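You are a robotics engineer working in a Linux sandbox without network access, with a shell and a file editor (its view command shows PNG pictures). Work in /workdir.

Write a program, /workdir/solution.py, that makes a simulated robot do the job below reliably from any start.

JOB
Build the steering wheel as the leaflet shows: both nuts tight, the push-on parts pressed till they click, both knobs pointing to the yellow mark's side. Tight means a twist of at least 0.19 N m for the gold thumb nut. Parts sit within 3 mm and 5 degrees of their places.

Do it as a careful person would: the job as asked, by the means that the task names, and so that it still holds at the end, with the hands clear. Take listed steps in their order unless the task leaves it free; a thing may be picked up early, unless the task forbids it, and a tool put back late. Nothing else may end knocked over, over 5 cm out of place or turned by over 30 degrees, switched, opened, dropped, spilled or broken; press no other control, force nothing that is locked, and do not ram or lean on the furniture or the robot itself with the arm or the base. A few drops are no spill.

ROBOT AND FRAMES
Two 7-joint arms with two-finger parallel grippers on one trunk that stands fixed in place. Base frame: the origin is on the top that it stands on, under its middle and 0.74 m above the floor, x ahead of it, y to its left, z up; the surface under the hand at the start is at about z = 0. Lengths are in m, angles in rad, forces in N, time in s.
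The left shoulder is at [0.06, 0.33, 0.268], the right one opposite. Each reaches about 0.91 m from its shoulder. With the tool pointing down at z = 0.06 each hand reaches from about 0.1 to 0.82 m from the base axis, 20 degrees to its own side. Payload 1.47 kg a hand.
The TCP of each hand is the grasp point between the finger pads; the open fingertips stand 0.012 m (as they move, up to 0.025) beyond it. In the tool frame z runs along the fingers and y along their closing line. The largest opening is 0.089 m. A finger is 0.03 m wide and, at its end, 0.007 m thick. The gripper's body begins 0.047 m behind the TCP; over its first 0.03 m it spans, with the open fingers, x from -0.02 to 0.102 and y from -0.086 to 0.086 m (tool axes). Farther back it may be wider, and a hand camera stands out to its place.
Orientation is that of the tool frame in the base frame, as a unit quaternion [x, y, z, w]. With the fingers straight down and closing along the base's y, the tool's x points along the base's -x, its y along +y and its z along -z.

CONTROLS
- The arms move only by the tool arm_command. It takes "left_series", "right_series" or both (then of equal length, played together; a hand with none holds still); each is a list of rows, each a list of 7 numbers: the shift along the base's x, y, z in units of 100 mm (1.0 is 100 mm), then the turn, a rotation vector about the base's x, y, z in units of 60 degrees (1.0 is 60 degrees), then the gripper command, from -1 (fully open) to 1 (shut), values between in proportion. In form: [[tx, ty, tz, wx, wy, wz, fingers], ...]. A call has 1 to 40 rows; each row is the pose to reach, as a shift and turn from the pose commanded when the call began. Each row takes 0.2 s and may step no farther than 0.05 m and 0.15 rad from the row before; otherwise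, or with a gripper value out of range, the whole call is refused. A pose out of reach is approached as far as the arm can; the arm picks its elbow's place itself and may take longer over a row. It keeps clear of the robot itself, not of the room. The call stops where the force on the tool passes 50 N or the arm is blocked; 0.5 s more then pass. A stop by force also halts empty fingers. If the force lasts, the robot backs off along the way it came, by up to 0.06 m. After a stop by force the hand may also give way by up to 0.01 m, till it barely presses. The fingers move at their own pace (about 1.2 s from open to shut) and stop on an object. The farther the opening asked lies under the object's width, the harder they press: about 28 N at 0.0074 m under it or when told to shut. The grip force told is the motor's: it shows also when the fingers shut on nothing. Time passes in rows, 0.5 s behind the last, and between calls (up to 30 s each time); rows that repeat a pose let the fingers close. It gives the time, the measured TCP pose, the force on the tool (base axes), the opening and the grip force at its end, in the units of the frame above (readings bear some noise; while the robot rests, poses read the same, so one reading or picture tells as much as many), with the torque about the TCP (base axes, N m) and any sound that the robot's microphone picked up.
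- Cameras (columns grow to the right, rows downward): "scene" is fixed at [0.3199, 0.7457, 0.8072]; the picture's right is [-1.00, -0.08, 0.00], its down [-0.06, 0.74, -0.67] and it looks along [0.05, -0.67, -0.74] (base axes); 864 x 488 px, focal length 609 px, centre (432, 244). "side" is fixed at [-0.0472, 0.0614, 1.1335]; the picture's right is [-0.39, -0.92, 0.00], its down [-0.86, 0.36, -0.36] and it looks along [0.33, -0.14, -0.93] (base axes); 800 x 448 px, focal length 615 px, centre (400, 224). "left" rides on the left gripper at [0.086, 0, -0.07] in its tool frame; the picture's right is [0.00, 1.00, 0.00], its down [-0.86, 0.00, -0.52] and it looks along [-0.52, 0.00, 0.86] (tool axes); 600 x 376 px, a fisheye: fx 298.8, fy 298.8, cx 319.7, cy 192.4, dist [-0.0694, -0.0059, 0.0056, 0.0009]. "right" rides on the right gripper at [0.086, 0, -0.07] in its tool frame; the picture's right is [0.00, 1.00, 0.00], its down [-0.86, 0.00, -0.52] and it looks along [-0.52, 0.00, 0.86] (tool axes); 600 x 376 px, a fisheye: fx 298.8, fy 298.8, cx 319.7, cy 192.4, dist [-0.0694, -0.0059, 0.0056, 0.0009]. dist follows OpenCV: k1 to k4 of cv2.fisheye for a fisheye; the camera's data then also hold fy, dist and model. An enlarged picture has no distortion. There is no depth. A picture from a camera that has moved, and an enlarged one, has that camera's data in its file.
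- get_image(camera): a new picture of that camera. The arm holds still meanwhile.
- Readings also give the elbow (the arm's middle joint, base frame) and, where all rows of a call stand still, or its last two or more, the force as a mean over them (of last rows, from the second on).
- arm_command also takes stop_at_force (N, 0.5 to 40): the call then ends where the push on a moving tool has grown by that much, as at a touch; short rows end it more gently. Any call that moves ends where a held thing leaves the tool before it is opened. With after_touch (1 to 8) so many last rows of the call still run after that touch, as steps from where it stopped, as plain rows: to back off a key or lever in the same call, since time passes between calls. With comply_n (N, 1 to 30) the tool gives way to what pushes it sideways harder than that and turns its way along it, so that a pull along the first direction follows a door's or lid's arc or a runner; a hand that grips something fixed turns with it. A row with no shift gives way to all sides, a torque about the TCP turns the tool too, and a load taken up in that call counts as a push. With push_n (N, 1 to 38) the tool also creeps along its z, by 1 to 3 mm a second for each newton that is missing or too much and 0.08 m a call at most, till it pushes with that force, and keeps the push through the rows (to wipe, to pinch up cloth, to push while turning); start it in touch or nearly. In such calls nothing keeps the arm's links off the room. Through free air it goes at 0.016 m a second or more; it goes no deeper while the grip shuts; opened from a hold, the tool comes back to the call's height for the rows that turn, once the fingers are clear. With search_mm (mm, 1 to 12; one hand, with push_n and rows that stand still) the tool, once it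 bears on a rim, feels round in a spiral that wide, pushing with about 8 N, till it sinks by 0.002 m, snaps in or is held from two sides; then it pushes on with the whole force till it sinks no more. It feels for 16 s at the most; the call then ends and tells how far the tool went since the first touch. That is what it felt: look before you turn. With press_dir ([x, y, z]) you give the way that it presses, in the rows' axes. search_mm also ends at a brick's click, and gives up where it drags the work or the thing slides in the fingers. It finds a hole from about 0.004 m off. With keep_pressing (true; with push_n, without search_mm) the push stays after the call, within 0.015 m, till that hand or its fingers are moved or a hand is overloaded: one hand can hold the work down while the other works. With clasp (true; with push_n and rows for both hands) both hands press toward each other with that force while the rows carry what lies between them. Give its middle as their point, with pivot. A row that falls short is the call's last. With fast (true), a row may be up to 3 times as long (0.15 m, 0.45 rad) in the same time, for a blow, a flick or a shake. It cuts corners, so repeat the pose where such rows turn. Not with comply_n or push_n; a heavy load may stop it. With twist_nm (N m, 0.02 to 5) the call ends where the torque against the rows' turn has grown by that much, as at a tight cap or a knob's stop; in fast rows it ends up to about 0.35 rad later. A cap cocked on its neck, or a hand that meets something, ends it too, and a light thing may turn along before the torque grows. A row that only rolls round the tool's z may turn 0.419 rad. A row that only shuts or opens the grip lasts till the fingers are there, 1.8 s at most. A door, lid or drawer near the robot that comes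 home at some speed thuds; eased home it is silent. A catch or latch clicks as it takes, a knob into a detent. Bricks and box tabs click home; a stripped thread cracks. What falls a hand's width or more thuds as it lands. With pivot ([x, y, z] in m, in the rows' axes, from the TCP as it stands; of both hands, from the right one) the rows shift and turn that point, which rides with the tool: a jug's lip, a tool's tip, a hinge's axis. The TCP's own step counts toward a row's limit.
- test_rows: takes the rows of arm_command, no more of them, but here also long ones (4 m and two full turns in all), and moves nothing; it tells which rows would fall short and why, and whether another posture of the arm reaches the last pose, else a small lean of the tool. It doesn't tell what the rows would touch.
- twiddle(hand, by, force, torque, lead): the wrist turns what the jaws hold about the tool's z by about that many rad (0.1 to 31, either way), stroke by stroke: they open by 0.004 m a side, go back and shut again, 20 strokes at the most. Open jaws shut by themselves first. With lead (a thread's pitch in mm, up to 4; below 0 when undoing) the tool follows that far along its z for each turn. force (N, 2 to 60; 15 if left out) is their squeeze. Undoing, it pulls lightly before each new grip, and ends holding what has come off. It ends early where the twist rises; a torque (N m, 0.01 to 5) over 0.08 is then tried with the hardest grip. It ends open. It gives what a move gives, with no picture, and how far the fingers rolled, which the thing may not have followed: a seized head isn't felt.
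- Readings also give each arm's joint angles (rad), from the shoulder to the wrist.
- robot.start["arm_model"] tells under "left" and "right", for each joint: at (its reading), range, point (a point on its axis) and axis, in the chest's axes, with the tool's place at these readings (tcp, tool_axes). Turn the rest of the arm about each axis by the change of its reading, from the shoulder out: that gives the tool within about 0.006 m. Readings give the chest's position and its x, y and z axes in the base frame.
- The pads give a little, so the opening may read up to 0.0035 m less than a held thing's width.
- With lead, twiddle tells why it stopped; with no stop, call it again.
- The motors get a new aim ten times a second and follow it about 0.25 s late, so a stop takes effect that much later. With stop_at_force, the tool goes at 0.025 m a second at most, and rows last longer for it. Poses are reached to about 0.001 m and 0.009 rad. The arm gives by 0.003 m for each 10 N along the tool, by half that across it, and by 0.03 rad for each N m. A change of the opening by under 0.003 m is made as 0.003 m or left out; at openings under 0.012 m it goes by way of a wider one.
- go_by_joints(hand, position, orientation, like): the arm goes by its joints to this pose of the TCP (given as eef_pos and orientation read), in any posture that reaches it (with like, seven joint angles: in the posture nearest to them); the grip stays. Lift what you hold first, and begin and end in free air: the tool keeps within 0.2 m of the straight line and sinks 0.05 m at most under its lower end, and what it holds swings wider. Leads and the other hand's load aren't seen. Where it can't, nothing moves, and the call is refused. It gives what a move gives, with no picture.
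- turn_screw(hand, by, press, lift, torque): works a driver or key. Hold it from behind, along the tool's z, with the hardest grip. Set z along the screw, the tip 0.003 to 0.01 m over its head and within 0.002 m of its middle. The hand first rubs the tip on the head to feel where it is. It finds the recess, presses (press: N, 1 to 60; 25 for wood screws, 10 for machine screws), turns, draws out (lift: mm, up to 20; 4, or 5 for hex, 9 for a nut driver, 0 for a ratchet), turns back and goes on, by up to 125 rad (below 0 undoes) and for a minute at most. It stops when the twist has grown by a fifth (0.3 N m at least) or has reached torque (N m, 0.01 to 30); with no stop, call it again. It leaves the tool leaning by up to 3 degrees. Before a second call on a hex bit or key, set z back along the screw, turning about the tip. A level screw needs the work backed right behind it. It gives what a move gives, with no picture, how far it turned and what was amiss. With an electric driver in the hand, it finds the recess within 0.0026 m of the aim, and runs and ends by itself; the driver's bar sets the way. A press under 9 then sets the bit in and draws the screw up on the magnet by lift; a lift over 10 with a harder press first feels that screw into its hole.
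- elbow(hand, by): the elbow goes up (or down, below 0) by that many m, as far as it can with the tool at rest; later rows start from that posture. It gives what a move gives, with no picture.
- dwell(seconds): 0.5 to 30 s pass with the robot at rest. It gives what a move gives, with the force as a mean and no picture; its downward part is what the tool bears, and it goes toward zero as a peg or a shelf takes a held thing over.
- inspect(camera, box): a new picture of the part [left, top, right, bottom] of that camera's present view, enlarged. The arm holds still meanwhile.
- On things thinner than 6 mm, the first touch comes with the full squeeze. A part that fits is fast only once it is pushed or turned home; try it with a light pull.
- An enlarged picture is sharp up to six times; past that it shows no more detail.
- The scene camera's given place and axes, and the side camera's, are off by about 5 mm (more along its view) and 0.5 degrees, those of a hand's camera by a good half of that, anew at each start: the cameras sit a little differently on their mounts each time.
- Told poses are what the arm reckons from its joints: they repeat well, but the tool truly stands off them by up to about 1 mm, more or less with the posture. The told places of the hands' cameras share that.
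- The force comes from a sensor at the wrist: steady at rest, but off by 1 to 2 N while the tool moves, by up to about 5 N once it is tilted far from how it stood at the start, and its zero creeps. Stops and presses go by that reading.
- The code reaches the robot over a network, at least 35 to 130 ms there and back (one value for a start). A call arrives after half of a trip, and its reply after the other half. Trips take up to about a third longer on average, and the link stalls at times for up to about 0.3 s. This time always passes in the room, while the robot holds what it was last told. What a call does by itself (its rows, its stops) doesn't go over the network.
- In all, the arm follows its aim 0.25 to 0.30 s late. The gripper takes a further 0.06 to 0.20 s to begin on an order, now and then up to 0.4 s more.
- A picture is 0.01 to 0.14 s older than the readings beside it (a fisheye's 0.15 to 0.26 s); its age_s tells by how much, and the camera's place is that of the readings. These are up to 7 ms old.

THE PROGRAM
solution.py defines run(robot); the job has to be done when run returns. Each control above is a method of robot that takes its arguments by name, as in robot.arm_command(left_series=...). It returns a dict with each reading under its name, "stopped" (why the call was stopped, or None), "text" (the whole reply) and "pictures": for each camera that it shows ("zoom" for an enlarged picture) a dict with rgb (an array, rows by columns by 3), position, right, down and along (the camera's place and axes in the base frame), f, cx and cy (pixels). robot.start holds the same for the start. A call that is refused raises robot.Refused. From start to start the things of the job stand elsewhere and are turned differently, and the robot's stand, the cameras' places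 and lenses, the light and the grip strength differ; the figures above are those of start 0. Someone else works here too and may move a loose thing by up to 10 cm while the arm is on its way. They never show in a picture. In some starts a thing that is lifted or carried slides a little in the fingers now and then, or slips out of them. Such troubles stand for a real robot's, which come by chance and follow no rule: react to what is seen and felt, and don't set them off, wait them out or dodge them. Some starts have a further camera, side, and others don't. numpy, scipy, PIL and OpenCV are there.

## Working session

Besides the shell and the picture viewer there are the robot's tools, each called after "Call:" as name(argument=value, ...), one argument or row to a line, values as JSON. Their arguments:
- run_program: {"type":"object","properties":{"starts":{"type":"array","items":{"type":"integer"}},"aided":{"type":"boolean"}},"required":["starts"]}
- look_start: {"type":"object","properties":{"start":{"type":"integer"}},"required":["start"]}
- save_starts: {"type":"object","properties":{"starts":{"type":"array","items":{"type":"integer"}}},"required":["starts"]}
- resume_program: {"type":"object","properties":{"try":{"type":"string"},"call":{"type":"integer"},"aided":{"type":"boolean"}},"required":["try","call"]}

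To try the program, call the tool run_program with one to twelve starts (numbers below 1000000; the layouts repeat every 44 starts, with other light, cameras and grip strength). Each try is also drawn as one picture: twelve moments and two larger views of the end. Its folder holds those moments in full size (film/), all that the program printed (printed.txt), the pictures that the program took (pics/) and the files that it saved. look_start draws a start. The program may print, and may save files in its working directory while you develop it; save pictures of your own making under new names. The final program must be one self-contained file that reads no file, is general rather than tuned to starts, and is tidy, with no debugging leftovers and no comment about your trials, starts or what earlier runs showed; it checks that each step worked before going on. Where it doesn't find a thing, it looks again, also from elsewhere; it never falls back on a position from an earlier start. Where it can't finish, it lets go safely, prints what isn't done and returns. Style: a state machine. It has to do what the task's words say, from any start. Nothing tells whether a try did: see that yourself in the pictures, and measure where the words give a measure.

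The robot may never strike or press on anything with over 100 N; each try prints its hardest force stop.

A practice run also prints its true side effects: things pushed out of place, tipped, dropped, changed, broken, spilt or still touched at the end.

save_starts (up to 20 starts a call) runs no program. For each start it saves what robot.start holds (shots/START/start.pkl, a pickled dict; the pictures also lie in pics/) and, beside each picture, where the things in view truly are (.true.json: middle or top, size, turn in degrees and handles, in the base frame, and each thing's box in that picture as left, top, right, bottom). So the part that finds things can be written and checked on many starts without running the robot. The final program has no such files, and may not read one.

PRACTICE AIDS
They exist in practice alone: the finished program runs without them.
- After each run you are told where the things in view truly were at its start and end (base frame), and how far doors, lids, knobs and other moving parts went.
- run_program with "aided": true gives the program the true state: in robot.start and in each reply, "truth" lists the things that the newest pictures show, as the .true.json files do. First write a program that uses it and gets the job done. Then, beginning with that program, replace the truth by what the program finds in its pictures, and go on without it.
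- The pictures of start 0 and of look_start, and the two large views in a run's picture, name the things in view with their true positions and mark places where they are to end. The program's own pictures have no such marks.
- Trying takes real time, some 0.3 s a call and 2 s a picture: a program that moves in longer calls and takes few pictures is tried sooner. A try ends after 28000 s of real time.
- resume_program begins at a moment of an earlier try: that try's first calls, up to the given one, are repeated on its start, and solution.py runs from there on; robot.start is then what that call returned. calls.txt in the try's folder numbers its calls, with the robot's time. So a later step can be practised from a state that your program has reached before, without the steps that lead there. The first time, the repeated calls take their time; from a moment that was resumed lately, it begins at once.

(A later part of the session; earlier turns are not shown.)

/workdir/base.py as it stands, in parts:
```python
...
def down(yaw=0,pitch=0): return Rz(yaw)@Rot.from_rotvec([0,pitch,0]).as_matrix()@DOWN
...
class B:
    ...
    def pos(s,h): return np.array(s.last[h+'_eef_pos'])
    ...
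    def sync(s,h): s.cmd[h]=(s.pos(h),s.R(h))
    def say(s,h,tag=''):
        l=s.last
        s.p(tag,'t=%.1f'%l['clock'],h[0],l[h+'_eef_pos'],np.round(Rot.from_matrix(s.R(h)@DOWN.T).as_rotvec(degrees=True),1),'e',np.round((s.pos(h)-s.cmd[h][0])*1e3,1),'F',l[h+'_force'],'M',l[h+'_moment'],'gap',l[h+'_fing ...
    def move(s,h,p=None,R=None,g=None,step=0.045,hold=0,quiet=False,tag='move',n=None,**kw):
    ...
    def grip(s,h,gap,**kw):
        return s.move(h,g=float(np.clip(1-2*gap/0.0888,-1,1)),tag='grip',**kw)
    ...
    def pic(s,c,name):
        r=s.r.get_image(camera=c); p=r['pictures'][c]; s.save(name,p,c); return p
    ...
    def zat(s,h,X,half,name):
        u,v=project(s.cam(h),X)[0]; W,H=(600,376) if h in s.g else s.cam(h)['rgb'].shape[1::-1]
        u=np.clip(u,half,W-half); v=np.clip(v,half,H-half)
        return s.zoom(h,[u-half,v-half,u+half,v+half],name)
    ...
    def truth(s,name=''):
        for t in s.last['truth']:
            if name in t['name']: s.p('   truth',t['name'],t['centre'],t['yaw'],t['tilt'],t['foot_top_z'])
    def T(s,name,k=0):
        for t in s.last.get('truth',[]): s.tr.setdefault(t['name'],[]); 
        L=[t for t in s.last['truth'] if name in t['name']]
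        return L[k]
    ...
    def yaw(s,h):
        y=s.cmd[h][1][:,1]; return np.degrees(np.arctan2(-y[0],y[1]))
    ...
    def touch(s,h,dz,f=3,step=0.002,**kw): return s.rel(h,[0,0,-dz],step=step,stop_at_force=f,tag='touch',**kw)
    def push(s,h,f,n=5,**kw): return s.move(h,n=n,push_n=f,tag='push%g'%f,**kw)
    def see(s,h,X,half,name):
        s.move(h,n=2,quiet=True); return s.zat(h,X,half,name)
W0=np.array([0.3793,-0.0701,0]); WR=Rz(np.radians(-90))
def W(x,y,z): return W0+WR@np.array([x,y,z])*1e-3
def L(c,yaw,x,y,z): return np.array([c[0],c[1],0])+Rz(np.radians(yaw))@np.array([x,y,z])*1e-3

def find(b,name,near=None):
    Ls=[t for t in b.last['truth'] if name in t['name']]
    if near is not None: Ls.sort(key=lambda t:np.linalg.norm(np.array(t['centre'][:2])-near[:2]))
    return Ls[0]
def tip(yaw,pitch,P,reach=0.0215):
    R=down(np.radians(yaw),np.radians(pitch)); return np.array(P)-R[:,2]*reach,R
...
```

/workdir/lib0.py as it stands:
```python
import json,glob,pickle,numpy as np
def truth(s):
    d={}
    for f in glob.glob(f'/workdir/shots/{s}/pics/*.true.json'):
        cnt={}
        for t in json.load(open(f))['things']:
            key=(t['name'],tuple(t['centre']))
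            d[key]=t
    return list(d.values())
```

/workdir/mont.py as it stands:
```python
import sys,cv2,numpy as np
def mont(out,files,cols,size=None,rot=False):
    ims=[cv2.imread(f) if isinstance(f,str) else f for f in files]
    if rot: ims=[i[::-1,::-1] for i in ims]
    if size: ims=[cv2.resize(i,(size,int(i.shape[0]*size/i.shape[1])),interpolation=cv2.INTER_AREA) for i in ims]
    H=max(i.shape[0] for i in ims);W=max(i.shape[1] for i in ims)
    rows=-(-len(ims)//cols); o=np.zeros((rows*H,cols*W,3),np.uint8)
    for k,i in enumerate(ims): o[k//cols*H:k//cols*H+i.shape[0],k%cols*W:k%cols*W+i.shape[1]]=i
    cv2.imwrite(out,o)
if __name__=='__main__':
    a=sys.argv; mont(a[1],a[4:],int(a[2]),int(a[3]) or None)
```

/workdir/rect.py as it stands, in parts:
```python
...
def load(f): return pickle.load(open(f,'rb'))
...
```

```bash
cd /workdir; d=$(ls -d runs/* | tail -1); cat $d/log.txt | sed 's/; the commanded pose.*//' | cut -c1-500; python3 mont.py v/a.png 4 400 $d/[ab]?.png; tail -1 $d/calls.txt
```

```text
push6 t=365.4 r [0.5474, -0.3696, 0.0234] [ 0.2  0.1 -7.6] e [ -0.7  -2.6 -58.3] F [0.5, 1.9, 5.9] M [0.05, -0.04, 0.03] gap 0.0 23.0 q7 2.536 the right tool went since the first touch: [-0.0007, -0.0023, 0.0] stops so far: 1, the hardest at 50 N
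   truth aluminium face plate [0.402, -0.335, 0.008] -35.0 0 [0.0, 0.016]
grip t=367.3 r [0.5469, -0.3698, 0.0234] [ 0.2  0.1 -7.6] e [-0.5 -0.2  0. ] F [-0.2, -0.2, 0.3] M [0.03, -0.01, 0.01] gap 0.04 0.4 q7 2.536 stops so far: 1, the hardest at 50 N
   truth aluminium face plate [0.402, -0.335, 0.008] -35.0 0 [0.0, 0.016]
test -82.43256976429839 right hand would fall short: row 6, 7, 8 (row 6: joint 2, 7 at its end (1 is at the shoulder); short by 0.028 m and 0.122 rad; another posture of the arm reaches the last pose)
test 277.56743023570164 right hand would fall short: row 6, 7, 8 (row 6: joint 2, 7 at its end (1 is at the shoulder); short by 0.012 m and 1.693 rad; another posture of the arm reaches the last pose)
touch t=383.0 r [0.2374, -0.3351, 0.0907] [  0.    0.5 -89.8] e [0.1 0.1 5.6] F [-0.3, -0.1, 0.2] M [0.03, -0.03, 0.01] gap 0.04 0.0 q7 -2.035 right hand out of reach, approached as far as the arm can: row 4 (row 4: the arm would meet the robot's body; short by 0.006 m and 0.0 rad) stops so far: 1, the hardest at 50 N
grip t=384.4 r [0.2374, -0.3351, 0.0907] [  0.    0.5 -89.8] e [0.1 0.1 5.6] F [-0.3, 0.0, 0.0] M [0.01, -0.03, 0.01] gap 0.0 22.9 q7 -2.035 stops so far: 1, the hardest at 50 N
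touch t=390.8 r [0.2405, -0.3336, 0.0904] [  0.   -0.3 -89.8] e [0.1 0.  7. ] F [-0.1, -0.1, 0.1] M [0.02, -0.01, 0.02] gap 0.04 0.0 q7 -2.014 right hand out of reach, approached as far as the arm can: row 3 (row 3: the arm would meet the robot's body; short by 0.003 m and 0.0 rad) stops so far: 1, the hardest at 50 N
grip t=392.3 r [0.2405, -0.3336, 0.0903] [  0.   -0.3 -89.8] e [0.1 0.  6.9] F [-0.1, -0.2, 0.2] M [0.03, -0.02, 0.02] gap 0.0 22.8 q7 -2.014 stops so far: 1, the hardest at 50 N
touch t=399.1 r [0.2402, -0.3343, 0.0912] [ -0.1  -0.3 -90.4] e [ 0.5 -0.2  6.5] F [0.0, 0.1, -0.1] M [-0.01, 0.02, 0.02] gap 0.04 0.1 q7 -2.018 right hand out of reach, approached as far as the arm can: row 4 (row 4: the arm would meet the robot's body; short by 0.007 m and 0.0 rad) stops so far: 1, the hardest at 50 N
grip t=400.9 r [0.2402, -0.3343, 0.0912] [ -0.1  -0.3 -90.4] e [ 0.5 -0.2  6.5] F [0.0, 0.1, 0.0] M [-0.02, 0.01, 0.02] gap 0.0 22.7 q7 -2.018 stops so far: 1, the hardest at 50 N
touch t=408.1 r [0.2093, -0.4841, 0.0388] [ -0.1   0.1 -68.9] e [ 0.3 -0.1  6.3] F [-0.2, -0.2, -0.1] M [0.04, -0.03, 0.01] gap 0.04 0.0 q7 -2.941 stops so far: 1, the hardest at 50 N
grip t=409.6 r [0.2093, -0.4841, 0.0388] [ -0.1   0.1 -68.9] e [ 0.3 -0.1  6.3] F [-0.5, -0.2, -0.2] M [0.04, -0.06, 0.01] gap 0.02 28.5 q7 -2.941 stops so far: 1, the hardest at 50 N
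test -21.0 right hand would fall short: row 2, 3, 4, 5, 6, 7, 8 (row 2: the arm would meet the robot's body; short by 0.024 m and 0.035 rad; another posture of the arm reaches the last pose)
test 339.0 right hand would fall short: row 1, 2, 3, 4, 5, 6, 7, 8 (row 1: joint 3, 4, 7 at its end (1 is at the shoulder); short by 0.017 m and 0.384 rad; another posture of the arm reaches the last pose)
move t=416.8 r [0.22, -0.4364, 0.0676] [ -0.6   0.1 -75.5] e [-126.3 -331.3  -46.9] F [-0.2, -0.1, -0.4] M [0.02, -0.02, 0.01] gap 0.02 27.7 q7 -2.779 right hand out of reach, approached as far as the arm can: row 1 (row 1: the arm would meet the robot's body; short by 0.01 m and 0.0 rad) stops so far: 1, the hardest at 50 N
touch t=418.9 r [0.22, -0.4364, 0.0676] [ -0.6   0.1 -75.5] e [ 0.  0. 15.] F [0.0, -0.4, -0.2] M [0.06, 0.0, 0.01] gap 0.02 28.1 q7 -2.779 right hand out of reach, approached as far as the arm can: row 2 (row 2: the arm would meet the robot's body; short by 0.004 m and 0.0 rad) stops so far: 1, the hardest at 50 N
   truth orange knob [0.219, -0.437, 0.038] -76.0 0 [0.029, 0.047]
push8 t=431.5 r [0.22, -0.4364, 0.0676] [ -0.6   0.1 -75.5] e [0. 0. 0.] F [-0.3, -0.6, -0.2] M [0.08, -0.05, 0.01] gap 0.02 27.1 q7 -2.779 right hand out of reach, approached as far as the arm can: row 1, 2, 3, 4, 5 (row 1: the arm would meet the robot's body; short by 0.0 m and 0.0 rad) stops so far: 1, the hardest at 50 N
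   truth orange knob [0.219, -0.437, 0.038] -76.0 0 [0.029, 0.047]
push15 t=432.3 r [0.22, -0.4364, 0.0676] [ -0.6   0.1 -75.5] e [0. 0. 0.] F [-0.1, -0.2, -0.1] M [0.04, -0.01, 0.01] gap 0.02 27.8 q7 -2.779 right hand out of reach, approached as far as the arm can: row 1 (row 1: the arm would meet the robot's body; short by 0.0 m and 0.0 rad) stops so far: 1, the hardest at 50 N
push22 t=433.1 r [0.22, -0.4364, 0.0676] [ -0.6   0.1 -75.5] e [0. 0. 0.] F [-0.2, -0.3, -0.4] M [0.05, -0.03, 0.01] gap 0.02 28.0 q7 -2.779 right hand out of reach, approached as far as the arm can: row 1 (row 1: the arm would meet the robot's body; short by 0.0 m and 0.0 rad) stops so far: 1, the hardest at 50 N
push30 t=433.9 r [0.22, -0.4364, 0.0676] [ -0.6   0.1 -75.5] e [0. 0. 0.] F [-0.1, -0.3, -0.4] M [0.05, -0.02, 0.01] gap 0.02 28.1 q7 -2.779 right hand out of reach, approached as far as the arm can: row 1 (row 1: the arm would meet the robot's body; short by 0.0 m and 0.0 rad) stops so far: 1, the hardest at 50 N
push38 t=434.8 r [0.22, -0.4364, 0.0676] [ -0.6   0.1 -75.5] e [0. 0. 0.] F [-0.2, 0.0, -0.2] M [0.01, -0.02, 0.01] gap 0.02 28.3 q7 -2.779 right hand out of reach, approached as far as the arm can: row 1 (row 1: the arm would meet the robot's body; short by 0.0 m and 0.0 rad) stops so far: 1, the hardest at 50 N
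   truth orange knob [0.219, -0.437, 0.038] -76.0 0 [0.029, 0.047]
grip t=437.1 r [0.22, -0.4364, 0.0676] [ -0.6   0.1 -75.5] e [0. 0. 0.] F [-0.2, -0.2, -0.2] M [0.04, -0.02, 0.01] gap 0.0297 0.1 q7 -2.779 stops so far: 1, the hardest at 50 N
test 75.45972672110503 right hand would fall short: row 5, 6, 7, 8 (row 5: joint 3, 7 at its end (1 is at the shoulder); short by 0.014 m and 0.122 rad; another posture of the arm reaches the last pose)
test -284.540273278895 right hand would fall short: row 6, 7, 8 (row 6: joint 3, 7 at its end (1 is at the shoulder); short by 0.006 m and 1.815 rad; another posture of the arm reaches the last pose)
touch t=451.9 r [0.3748, -0.4854, 0.029] [-0.2  0.1  0.1] e [-0.2 -0.4  0.5] F [0.0, -0.1, -0.1] M [0.03, 0.0, 0.02] gap 0.0397 0.0 q7 1.742 stops so far: 1, the hardest at 50 N
grip t=453.3 r [0.3747, -0.4854, 0.0288] [-0.2  0.1  0.1] e [-0.3 -0.4  0.3] F [-0.2, 0.0, -0.1] M [0.02, -0.02, 0.02] gap 0.0189 27.7 q7 1.742 stops so far: 1, the hardest at 50 N
move t=461.3 r [0.3786, -0.1283, 0.1108] [0.1 0.  0.1] e [-0.7 -0.2  0.3] F [-0.1, 0.0, -0.1] M [0.01, 0.0, 0.0] gap 0.0189 27.5 q7 2.885 stops so far: 1, the hardest at 50 N
touch t=464.6 r [0.3786, -0.128, 0.0957] [0.  0.  0.1] e [-0.7  0.1  0.2] F [-0.1, 0.2, 0.2] M [-0.02, 0.0, 0.01] gap 0.0189 27.9 q7 2.875 stops so far: 1, the hardest at 50 N
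   truth yellow button cap [0.378, -0.128, 0.075] 113.0 0 [0.068, 0.081]
push8 t=482.4 r [0.3772, -0.1232, 0.0785] [-0.2  0.3 -1.4] e [ -2.1   4.9 -17. ] F [1.6, 0.6, 6.5] M [0.01, -0.03, 0.01] gap 0.0189 28.3 q7 2.909 the right tool went since the first touch: [-0.0015, 0.0045, -0.005] stops so far: 1, the hardest at 50 N
   truth yellow button cap [0.377, -0.123, 0.059] 111.0 3 [0.052, 0.067]
push15 t=483.6 r [0.3773, -0.1231, 0.0785] [-0.3  0.5 -1.5] e [0.1 0.1 0. ] F [-1.4, -1.3, 15.8] M [-0.05, 0.1, 0.01] gap 0.0189 27.9 q7 2.911 stops so far: 1, the hardest at 50 N
push22 t=484.8 r [0.3781, -0.1231, 0.0777] [-0.5  0.5 -1.1] e [ 0.8  0.  -0.8] F [-4.8, -2.2, 23.5] M [-0.04, 0.03, 0.03] gap 0.0189 28.0 q7 2.906 stops so far: 1, the hardest at 50 N
push30 t=486.0 r [0.3783, -0.123, 0.0775] [-0.3  0.3 -1.3] e [ 0.2  0.1 -0.2] F [-5.0, -2.6, 29.4] M [-0.03, 0.06, 0.01] gap 0.0189 28.0 q7 2.906 stops so far: 1, the hardest at 50 N
push38 t=487.2 r [0.3785, -0.1228, 0.0768] [-0.3  0.3 -1.3] e [ 0.2  0.2 -0.7] F [-9.7, -1.7, 39.7] M [-0.04, 0.08, 0.0] gap 0.0189 28.0 q7 2.904 stops so far: 1, the hardest at 50 N
   truth yellow button cap [0.378, -0.123, 0.059] 111.0 7 [0.051, 0.067]
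grip t=490.0 r [0.3787, -0.1215, 0.0768] [-0.2  0.2 -1. ] e [0.2 1.3 0. ] F [0.2, 2.7, 0.1] M [0.08, -0.04, 0.05] gap 0.03 0.0 q7 2.904 stops so far: 1, the hardest at 50 N
test -88.97212942331201 right hand would fall short: row 4, 5, 6, 7, 8 (row 4: joint 7 at its end (1 is at the shoulder); short by 0.043 m and 0.209 rad; another posture of the arm reaches the last pose)
test 271.027870576688 right hand would fall short: row 6, 7, 8 (row 6: joint 7 at its end (1 is at the shoulder); short by 0.015 m and 2.042 rad; another posture of the arm reaches the last pose)
touch t=504.6 r [0.6003, -0.3712, 0.0621] [  0.1  -0.5 -90.3] e [ 0.9 -0.2 16.5] F [-0.3, 0.4, 3.4] M [-0.01, 0.03, -0.01] gap 0.04 2.1 q7 -1.957 stops so far: 1, the hardest at 50 N stopped in row 2 (right hand): the force on the tool changed by as much as was asked
grip t=506.5 r [0.6026, -0.3719, 0.0671] [  0.5  -0.8 -90.5] e [ 2.3 -0.7  5. ] F [0.1, -0.2, 0.0] M [0.03, 0.01, 0.01] gap 0.0 20.9 q7 -1.951 stops so far: 1, the hardest at 50 N stopped in row 1 (right hand): the held thing left the tool
touch t=513.0 r [0.6018, -0.372, 0.0503] [  1.9  -1.1 -89.8] e [ 1.9 -0.4 14.4] F [-0.7, -0.5, 3.4] M [0.09, -0.11, 0.01] gap 0.0464 1.7 q7 -1.997 stops so far: 1, the hardest at 50 N stopped in row 3 (right hand): the force on the tool changed by as much as was asked
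grip t=514.5 r [0.6049, -0.3733, 0.0558] [  2.4  -1.9 -90.1] e [ 3.1 -1.3  5.5] F [-0.1, -1.6, 9.8] M [0.17, -0.32, -0.04] gap 0.034 25.4 q7 -1.99 stops so far: 1, the hardest at 50 N
move t=515.6 r [0.601, -0.3721, 0.0788] [  1.3  -0.9 -89.7] e [-0.8 -0.1 -1.5] F [-0.1, -0.5, -0.6] M [0.08, -0.01, 0.01] gap 0.0 9.1 q7 -1.955 stops so far: 1, the hardest at 50 N stopped in row 2 (right hand): the held thing left the tool
move t=520.2 r [0.594, -0.3712, 0.0566] [  0.1  -0.  -90.2] e [ 1.  -0.2 13.3] F [0.1, -0.2, 0.4] M [0.05, -0.01, 0.01] gap 0.0448 0.3 q7 -1.95 stops so far: 2, the hardest at 50 N stopped in row 2 (right hand): the force on the tool passed its limit at 50 N (the readings are from after the stop)
touch t=521.2 r [0.5942, -0.3714, 0.0562] [  0.1  -0.  -90.1] e [ 0.2 -0.2 14.6] F [0.7, 0.3, 0.6] M [0.02, -0.07, 0.02] gap 0.0451 0.3 q7 -1.95 stops so far: 2, the hardest at 50 N stopped in row 3 (right hand): the force on the tool changed by as much as was asked
grip t=523.1 r [0.5961, -0.3715, 0.0613] [  0.3  -0.3 -90.1] e [ 1.9 -0.1  5.1] F [1.9, -1.2, 7.5] M [0.03, 0.0, 0.0] gap 0.0 21.7 q7 -1.943 stops so far: 2, the hardest at 50 N
move t=523.9 r [0.5932, -0.3709, 0.0857] [  0.1   0.1 -90.2] e [-1.   0.5 -0.5] F [-0.3, -0.2, -0.2] M [0.06, -0.03, 0.01] gap 0.0 22.2 q7 -1.911 stops so far: 2, the hardest at 50 N stopped in row 2 (right hand): the held thing left the tool
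move t=527.1 r [0.3787, -0.0703, 0.1805] [-0.2  0.1  0.3] e [-0.6 -0.2  0.5] F [-0.1, 0.0, -0.1] M [0.02, -0.01, 0.0] gap 0.0 22.6 q7 -2.424 stops so far: 2, the hardest at 50 N
361 528.2 s inspect
```

View /workdir/v/a.png

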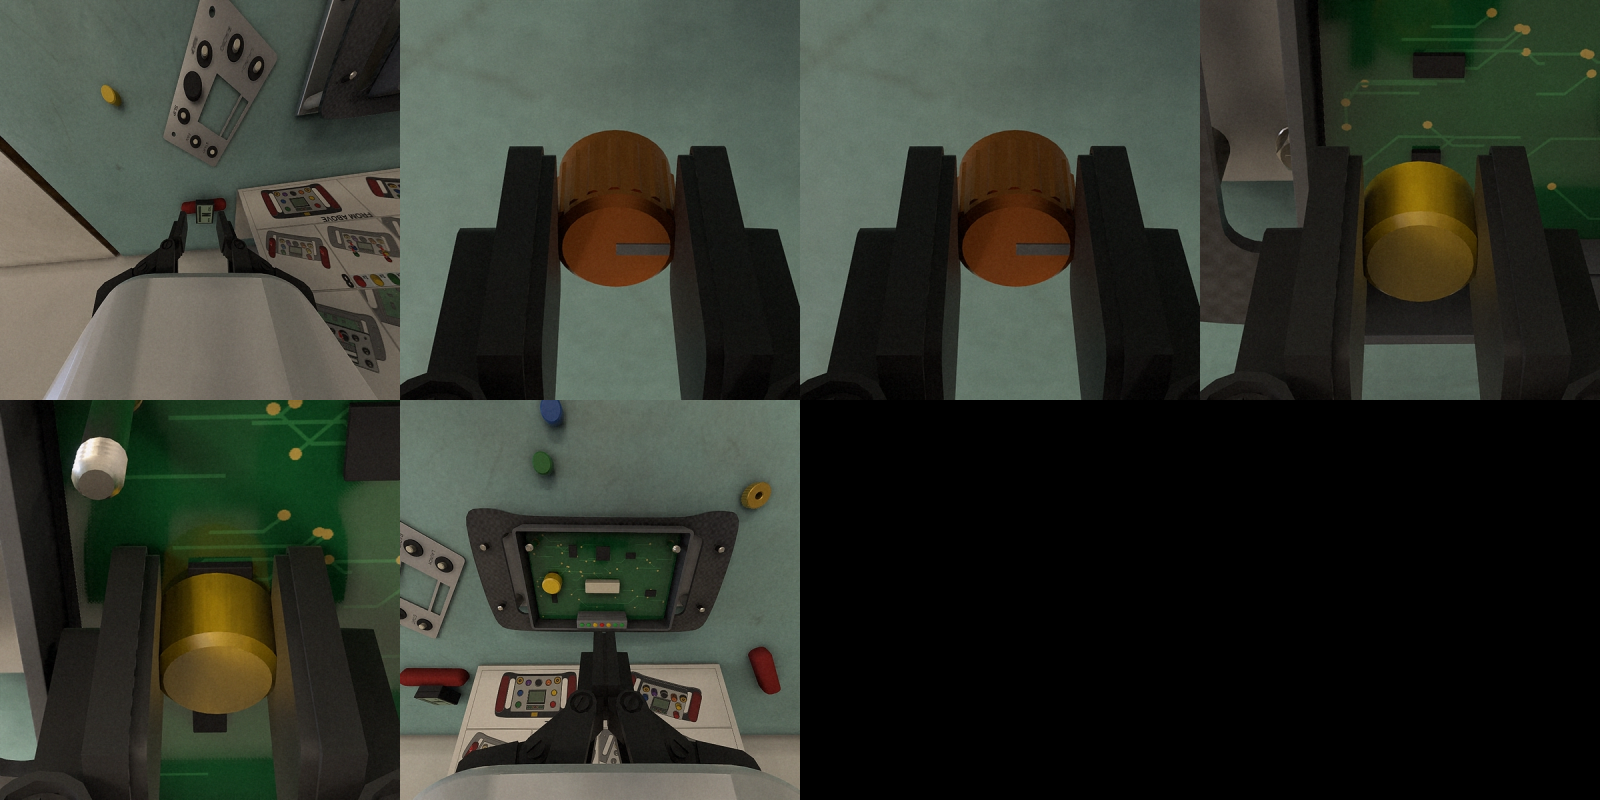

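```bash
cd /workdir && python3 mont.py v/a.png 3 600 runs/019_start{10,28}/s{0,1,2}left.png runs/019_start{10,28}/s{0,1,2}right.png
```

```text
(no output)
```

View /workdir/v/a.png

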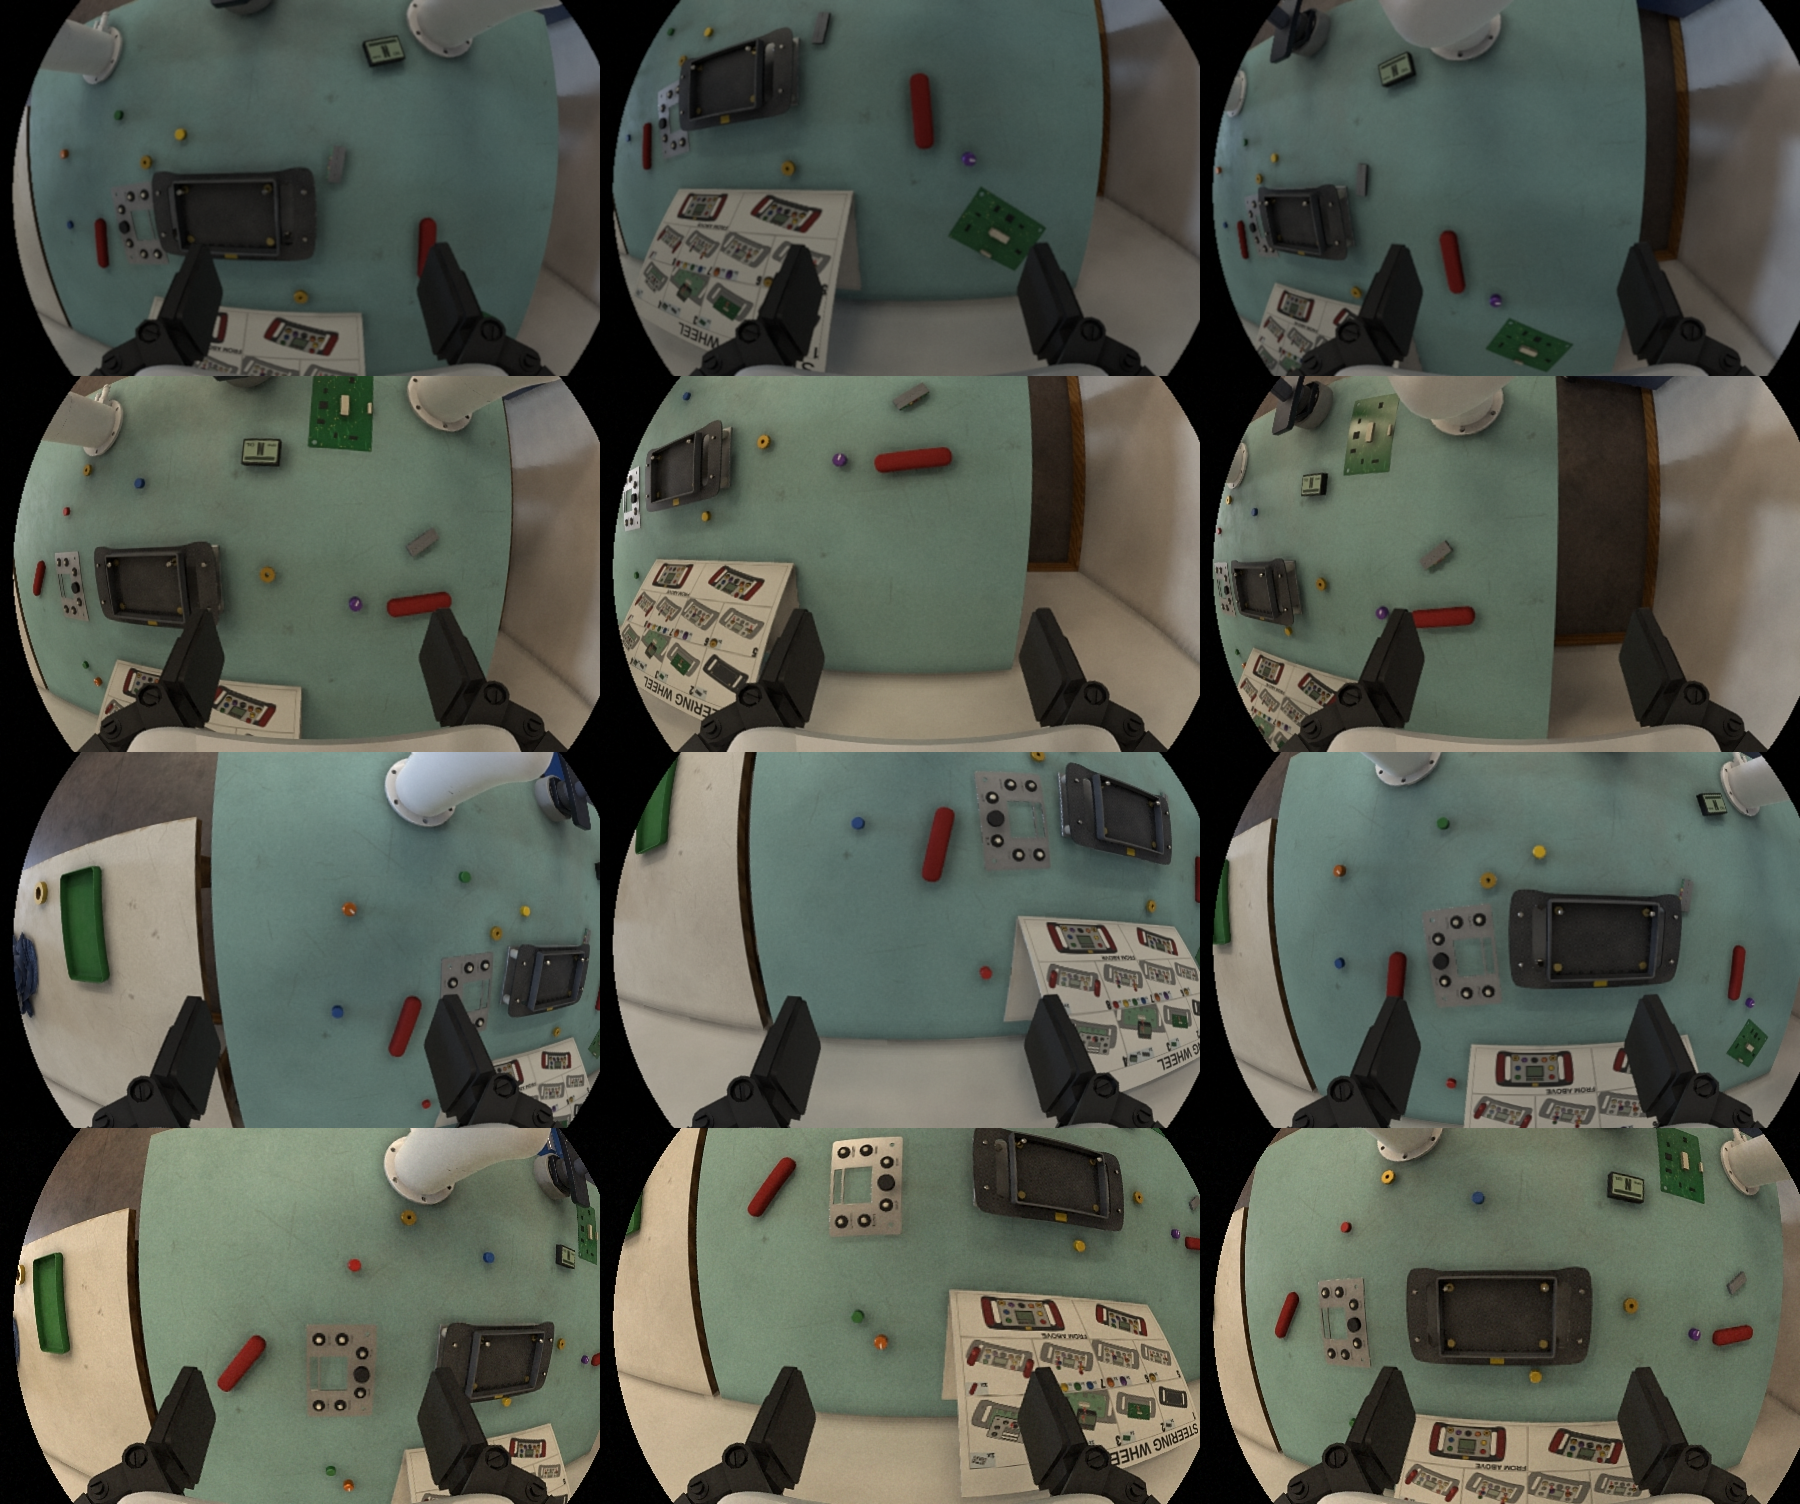

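```bash
cd /workdir && cat > kin.py <<'E'
def Tm(R=np.eye(3),p=(0,0,0)):
    M=np.eye(4); M[:3,:3]=R; M[:3,3]=p; return M
class Kin:
    def __init__(s,start,h):
        m=start['arm_model'][h]; C=np.array(start['chest axes']).T; o=np.array(start['chest position'])
        s.at=np.array(m['at']); s.ax=np.array(m['axis'])@C.T; s.ax/=np.linalg.norm(s.ax,axis=1)[:,None]; s.pt=np.array(m['point'])@C.T+o; s.rng=np.array(m['range'])
        s.tool=Tm(Rot.from_quat(start[h+'_orientation']).as_matrix(),start[h+'_eef_pos'])
    def fk(s,q):
        Rs=Rot.from_rotvec(s.ax*(q-s.at)[:,None]).as_matrix(); M=np.eye(4); A=[];P=[]
        for R,a,p in zip(Rs,s.ax,s.pt):
            A.append(M[:3,:3]@a); P.append(M[:3,:3]@p+M[:3,3]); M=M@Tm(R,p-R@p)
        return M@s.tool,np.array(A),np.array(P)
    def ik(s,p,R,sw=0):
        w=p-R[:,2]*0.25-s.pt[0]; az=np.arctan2(w[1],w[0]); yaw=np.arctan2(-R[0,1],R[1,1])
        q=np.array([-az,0,sw,1.8,0,1.3,(yaw-az)%(2*np.pi)-np.pi]); free=[0,1,3,4,5,6]
        for _ in range(40):
            M,A,P=s.fk(q); e=np.r_[p-M[:3,3],0.3*Rot.from_matrix(R@M[:3,:3].T).as_rotvec()]
            if np.linalg.norm(e)<1e-4: break
            J=np.c_[np.cross(A,M[:3,3]-P),0.3*A][free].T; d=np.linalg.solve(J.T@J+1e-4*np.eye(6),J.T@e); q[free]+=d*min(1,0.4/abs(d).max())
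        q[6]=(q[6]+np.pi)%(2*np.pi)-np.pi
        return q,np.linalg.norm(e)<1e-3,np.minimum(q-s.rng[:,0],s.rng[:,1]-q).min()
def gj(b,h,p,R,sw=0,tag='gj'):
    q,ok,m=b.K[h].ik(np.array(p,float),R,sw); t=b.last['clock']; q0=b.last[h+'_joint angles']
    try: b.last=b.r.go_by_joints(hand=h,position=[float(x) for x in p],orientation=[float(x) for x in Rot.from_matrix(R).as_quat()],like=[float(x) for x in np.clip(q,*b.K[h].rng.T)])
    except b.r.Refused as e: b.p(tag,'refused',np.round(p,3),ok,np.round(q,2),e); return False
    b.cmd[h]=(np.array(p,float),R); b.say(h,tag); b.p('   dt %.1f dq %.2f'%(b.last['clock']-t,abs(np.array(q0)-b.last[h+'_joint angles']).max()),np.round(q,2),b.last[h+'_joint angles']); return True
def azi(h,p): return np.degrees(np.arctan2(p[1]-(0.33 if h=='left' else -0.33),p[0]-0.06))
def carry(b,h,p,yaw,step=0.03):
    p0=b.cmd[h][0]; y0=b.yaw(h); a0=azi(h,p0); a1=azi(h,p)
    r0=np.degrees(b.last[h+'_joint angles'][6])+180; r0=r0+((y0-a0)-r0+180)%360-180; d=(yaw-a1)%360-r0+a1-a0
    n=int(max(1,np.ceil(abs(d)/150)))
    for k in range(1,n+1):
        r=b.move(h,p0+(np.array(p)-p0)*k/n,down(np.radians(y0+d*k/n)),step=step,tag='carry'); b.p('   elbow',r[h+'_elbow'],r[h+'_joint angles'])
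        if r['stopped']: return False
    return True
E
cat > /tmp/x.py <<'E'
from lib0 import *
for s in (8,13,20,22,24,26,33,11,15):
    print(s,' '.join(f"{t['name'].split()[0][:3]}{t['name'].split()[-1][:2]}({t['centre'][0]:.2f},{t['centre'][1]:.2f})" for t in sorted(truth(s),key=lambda t:t['name'])))
E
PYTHONPATH=. python3 /tmp/x.py; python3 - <<'E'
exec(open('/workdir/base.py').read()+open('/workdir/kin.py').read())
st=pickle.load(open('/workdir/shots/0/start.pkl','rb')); K=Kin(st,'right')
t=time.time()
for d in (0.16,0.18,0.2,0.3,0.6,0.75,0.8):
    print(d,K.ik(np.array([0.06+d,-0.33,0.03]),down(1.5)))
for l in (20,30,45,60): print(l,K.ik(np.array([0.06+0.11,-0.33,0.025]),down(np.pi,np.radians(-l))))
print(time.time()-t)
E
```

```text
8 alupl(0.34,-0.36) bluca(0.39,-0.55) carpl(0.38,-0.07) dasdi(0.51,0.05) golnu(0.49,0.19) golnu(0.15,-0.08) greca(0.49,-0.49) grebo(0.27,0.30) leale(0.67,-0.08) orakn(0.51,-0.31) purkn(0.42,0.43) redca(0.51,-0.20) redgr(0.38,0.14) redgr(0.63,-0.39) shiba(0.73,0.30) yelca(0.27,0.02)
13 alupl(0.16,-0.15) bluca(0.44,-0.13) carpl(0.38,0.08) dasdi(0.10,0.12) golnu(0.24,0.00) golnu(0.40,-0.18) greca(0.51,0.12) grebo(0.37,0.37) leale(0.66,0.05) orakn(0.50,-0.08) purkn(0.47,0.59) redca(0.37,-0.12) redgr(0.58,0.38) redgr(0.43,-0.23) shiba(0.22,0.50) yelca(0.49,0.17)
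20 alupl(0.16,-0.10) bluca(0.57,-0.30) carpl(0.38,0.03) dasdi(0.25,0.05) golnu(0.35,0.26) golnu(0.49,-0.04) greca(0.29,-0.34) grebo(0.46,0.43) leale(0.68,0.07) orakn(0.31,-0.18) purkn(0.50,0.24) redca(0.55,-0.08) redgr(0.69,0.42) redgr(0.39,-0.17) shiba(0.51,0.32) yelca(0.32,-0.27)
22 alupl(0.53,-0.57) bluca(0.25,-0.47) carpl(0.38,-0.07) dasdi(0.16,0.01) golnu(0.51,0.14) golnu(0.24,0.17) greca(0.21,-0.12) grebo(0.34,0.35) leale(0.65,0.05) orakn(0.27,-0.37) purkn(0.58,0.38) redca(0.30,-0.25) redgr(0.51,-0.02) redgr(0.34,-0.37) shiba(0.37,0.17) yelca(0.26,-0.02)
24 alupl(0.29,-0.25) bluca(0.18,-0.02) carpl(0.38,0.03) dasdi(0.36,0.45) golnu(0.26,0.17) golnu(0.23,0.07) greca(0.36,-0.36) grebo(0.43,0.28) leale(0.65,0.01) orakn(0.45,-0.42) purkn(0.31,0.35) redca(0.42,-0.20) redgr(0.58,0.34) redgr(0.59,-0.30) shiba(0.23,0.44) yelca(0.30,-0.37)
26 alupl(0.45,-0.34) bluca(0.31,-0.47) carpl(0.38,-0.07) dasdi(0.14,-0.08) golnu(0.23,-0.25) golnu(0.25,-0.09) greca(0.41,-0.50) grebo(0.17,0.09) leale(0.65,-0.13) orakn(0.31,-0.25) purkn(0.48,-0.05) redca(0.41,-0.56) redgr(0.41,0.14) redgr(0.62,-0.43) shiba(0.33,0.20) yelca(0.15,-0.17)
33 alupl(0.35,-0.29) bluca(0.54,0.11) carpl(0.38,0.08) dasdi(0.25,-0.02) golnu(0.17,-0.14) golnu(0.53,0.04) greca(0.48,-0.09) grebo(0.42,0.32) leale(0.68,0.09) orakn(0.48,-0.14) purkn(0.21,0.47) redca(0.53,-0.21) redgr(0.44,0.51) redgr(0.55,-0.34) shiba(0.13,0.03) yelca(0.23,0.10)
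11 alupl(0.62,-0.29) bluca(0.56,-0.16) carpl(0.38,0.13) dasdi(0.38,0.30) golnu(0.22,0.24) golnu(0.30,-0.11) greca(0.28,-0.00) grebo(0.33,0.53) leale(0.68,0.12) orakn(0.44,-0.30) purkn(0.52,0.29) redca(0.38,-0.23) redgr(0.50,0.41) redgr(0.50,0.09) shiba(0.69,0.42) yelca(0.12,-0.09)
15 alupl(0.30,-0.20) bluca(0.25,-0.04) carpl(0.38,0.13) dasdi(0.46,0.54) golnu(0.27,0.04) golnu(0.28,0.26) greca(0.26,-0.32) grebo(0.25,0.55) leale(0.67,0.10) orakn(0.31,-0.04) purkn(0.55,0.56) redca(0.46,-0.07) redgr(0.51,0.14) redgr(0.49,-0.31) shiba(0.64,0.44) yelca(0.47,-0.16)
0.16 (array([-0.00006776, -0.85482108,  0.        ,  3.33702135,  0.00123575,  0.66008969,  1.63920197]), np.True_, np.float64(-0.17797135206375048))
0.18 (array([ 0.00008236, -0.65091066,  0.        ,  3.26178616,  0.00147994,  0.53136563,  1.63907311]), np.True_, np.float64(-0.1027361647313958))
0.2 (array([ 0.00019023, -0.50822656,  0.        ,  3.19111052,  0.00170059,  0.45936387,  1.63893896]), np.True_, np.float64(-0.03206051522096498))
0.3 (array([ 0.00030105, -0.09816904,  0.        ,  2.8531941 ,  0.0019714 ,  0.38723083,  1.63876464]), np.True_, np.float64(0.30585589521584744))
0.6 (array([0.00018072, 0.68470801, 0.        , 1.66362988, 0.00099829, 0.79391109, 1.63974451]), np.True_, np.float64(1.374781994928545))
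0.75 (array([0.00017084, 1.43527806, 0.        , 0.30115454, 0.00066461, 1.39705223, 1.64027001]), np.False_, np.float64(0.3535145399165817))
0.8 (array([0.00017988, 1.22662756, 0.        , 0.69348184, 0.0006932 , 1.18919963, 1.6403845 ]), np.False_, np.float64(0.7458418428825067))
20 (array([ 0.00158727, -0.56012784,  0.        ,  3.19285087, -0.00022962,  0.85853944,  0.00030173]), np.True_, np.float64(-0.033800871360601725))
30 (array([ 0.00140681, -0.29245861,  0.        ,  3.04346785, -0.00009325,  0.9147301 , -0.00003756]), np.True_, np.float64(0.11558214819568002))
45 (array([ 0.0012304 ,  0.02465821,  0.        ,  2.82981811,  0.00001556,  1.07311258, -0.00040324]), np.True_, np.float64(0.3292318856096439))
60 (array([ 0.00112334,  0.30191373,  0.        ,  2.62492719,  0.00005454,  1.262552  , -0.00065794]), np.True_, np.float64(0.534122806445819))
0.04519963264465332
```

```bash
cd /workdir && cat kin.py - <<'E' | ./mk.sh
SP=dict(board=((0,4),3,0.03,0,(0,4),80),display=((0,0),12.5,0.07,90,(0,12),66),face=((0,-33),3.5,0.04,0,(0,-33),80),nut=((0,0),8,0.04,0,None,80),knob=((0,0),6,0.04,0,None,82),cap=((0,0),4,0.04,90,None,82),grip=((0,0),4,0.045,90,None,60))
def assemble(b,h,name,kind,tgt=None,near=None):
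    loc,z,op,rel,t0,zb=SP[kind]; tgt=tgt or t0; zz=z+(21.5 if op>0.06 else 24.4); b.p('=====',name)
    for k in range(3):
        t=b.things[name][0] if k==0 else find(b,name,near)
        if k==0 and near is not None: t=min(b.things[name],key=lambda t:np.linalg.norm(np.array(t['centre'][:2])-near))
        for j in range(2):
            c=t['centre']; y=t['yaw']
            if t['tilt']>5: return False
            P=L(c,y,*loc,0); W1=W(*tgt,0); opts=[]
            for f in(0,180):
                for y1 in(range(0,360,30) if kind in('nut','cap') else [y+rel+f]):
                    r0=(y1-azi(h,P))%360; r1=(-90+rel+f-azi(h,W1))%360
                    if 25<r0<335 and 25<r1<335: opts.append((abs(r1-r0)+abs(r1-180)*(2 if kind=='nut' else .1),y1,-90+rel+f))
            _,y1,y2=min(opts); b.grip(h,op,quiet=True)
            gj(b,h,P+[0,0,0.17],down(np.radians(y1))); b.move(h,P+[0,0,0.1],quiet=True); b.zat(h,P,150,'_'); b.move(h,n=1,quiet=True)
            t2=find(b,name,P)
            if np.linalg.norm(np.array(t2['centre'])-c)<0.002: break
            t=t2
        b.move(h,P+[0,0,(zz+12)*1e-3],quiet=True); b.touch(h,0.012,step=0.004); b.grip(h,0)
        via=W1+(P-W1)/np.linalg.norm(P-W1)*min(0.2,np.linalg.norm(P-W1))
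        ok=not b.rel(h,[0,0,0.03],step=0.015,quiet=True)['stopped'] and b.last[h+'_finger_gap']>0.008
        if np.linalg.norm(P-W1)>0.25 and kind not in('board','face'): ok=ok and carry(b,h,via+[0,0,b.cmd[h][0][2]],y2)
        ok=ok and not b.move(h,b.cmd[h][0]*[1,1,0]+[0,0,(zz+95)*1e-3],step=0.03,quiet=True)['stopped'] and carry(b,h,W1+[0,0,(zz+95)*1e-3],y2)
        if ok: break
        b.move(h,b.pos(h)*[1,1,0]+[0,0,.2]); b.pic('scene','_'); b.move(h,n=1,quiet=True); b.truth(name)
    else: return False
    b.move(h,W(*tgt,zz+zb),step=0.02); n=name[:3]+str(int(b.last['clock'])); half=188 if kind in('board','face','grip') else 110
    def tr(): t=find(b,name,W1); b.p('   truth',t['centre'],t['yaw'],t['tilt'],t['foot_top_z'])
    b.see(h,b.pos(h)-[0,0,.03],half,n+'a'); tr(); b.touch(h,0.016); tr(); b.push(h,5 if kind in('board','face','nut') else 8,n=2,search_mm=3); tr()
    if kind=='nut':
        b.see(h,b.pos(h)-[0,0,.03],half,n+'b')
        for k in range(3):
            b.last=b.r.twiddle(hand=h,by=31,force=15,torque=0.25,lead=1.0); b.say(h,'twiddle'); b.sync(h); b.g[h]=1-2*b.last[h+'_finger_gap']/0.0888; b.see(h,b.pos(h)-[0,0,.03],half,n+'c%d'%k); tr()
            if b.last[h+'_eef_pos'][2]<(68.9+zz)*1e-3: break
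    elif kind not in('board','face'):
        for f in(15,22,30,38):
            r=b.push(h,f,n=3); tr()
            if 'heard' in r['text']: break
        b.see(h,b.pos(h)-[0,0,.03],half,n+'b')
    b.grip(h,min(op,b.last[h+'_finger_gap']+0.009)); b.rel(h,[0,0,0.06]); b.sync(h); b.see(h,W1+[0,0,.07],150,n+'d'); tr(); b.move(h,b.pos(h)*[1,1,0]+[0,0,.2],quiet=True)
    return True
def park(b,h):
    s=1 if h=='left' else -1; gj(b,h,[0.32,0.33*s,0.36],down(np.radians(-60*s)),tag='park')
def run(robot):
    b=B(robot); b.K={h:Kin(robot.start,h) for h in b.g}; b.things={}
    park(b,'left'); park(b,'right')
    seen={}
    for c in robot.start['pictures']:
        b.pic(c,'_'); b.move('left',n=1,quiet=True)
        for t in b.last['truth']+robot.start['truth']: seen[t['name'],tuple(t['centre'])]=t
    for n in('board','display','face','nut','orange','purple','green button','yellow','grip','wheel'): b.things[n]=[t for t in seen.values() if n in t['name']]
    W0[:2]=np.array(b.things['wheel'][0]['centre'][:2])-[0.0017,0]; bc=b.things['board'][0]['centre']
    if abs(bc[0]-0.413)<.002:
        gj(b,'left',[0.36,0.14,0.16],down(np.radians(180))); gj(b,'right',[0.36,-0.18,0.17],down(np.radians(90),np.radians(-50)))
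        for yaw in(180,90):
            b.move('left',None,down(np.radians(yaw)))
            for gap in(0,0.02,0.04,0.065,0.0888) if yaw==180 else(0.0888,0.02):
                b.grip('left',gap); b.see('right',b.pos('left')+[0,0,0.07],150,f'g{yaw}_{int(gap*1e3)}'); 
            b.see('right',b.pos('left')+[0,0,0.17],188,f'w{yaw}')
        park(b,'left'); park(b,'right'); h='right'; b.grip(h,0.03); res=[]
        p0,R0=b.cmd[h]
        for az in(-80,0,60):
          for d in(0.094,0.11,0.13,0.16,0.19,0.22):
            for rel,leans in((180,(0,-10,-20,-30)),(0,(0,15,30,45,60)),(90,(0,))):
              for lean in leans:
                P=np.array([0.06+d*np.cos(np.radians(az)),-0.33+d*np.sin(np.radians(az)),0.002+0.015*abs(np.sin(np.radians(lean)))]); p,R=tip(az+rel+(8 if rel==0 else 0),lean,P,0.0243)
                t=robot.test_rows(right_series=[[float(x) for x in(*((p-p0)*10),*(Rot.from_matrix(R@R0.T).as_rotvec()/(np.pi/3)),b.g[h])]])['text']
                q,ok,m=b.K[h].ik(p,R); b.p('reach',az,d,rel,lean,'m %.2f'%m,t[:200].replace('\n',' '))
        return
    if abs(bc[0]-0.17)<.01:
        for a in(('face','face'),('nut','nut',(66,-40),np.array([.25,-.09])),('orange','knob',(35,-33)),('green button','cap',(58,36))): assemble(b,'right',*a)
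        park(b,'right'); assemble(b,'left','grip','grip',(-117.5,0),np.array([.41,.14]))
    elif abs(bc[0]-0.42)<.005:
        for a in(('board','board'),('display','display'),('grip','grip',(-117.5,0),np.array([.44,.51]))): assemble(b,'left',*a)
        park(b,'left'); assemble(b,'right','face','face')
    else:
        assemble(b,'right','face','face'); assemble(b,'right','yellow','cap',(58,0)); assemble(b,'right','nut','nut',(-66,-40),np.array([.23,.07])); park(b,'right'); assemble(b,'left','purple','knob',(35,-33))
E
```

```text
(no output)
```

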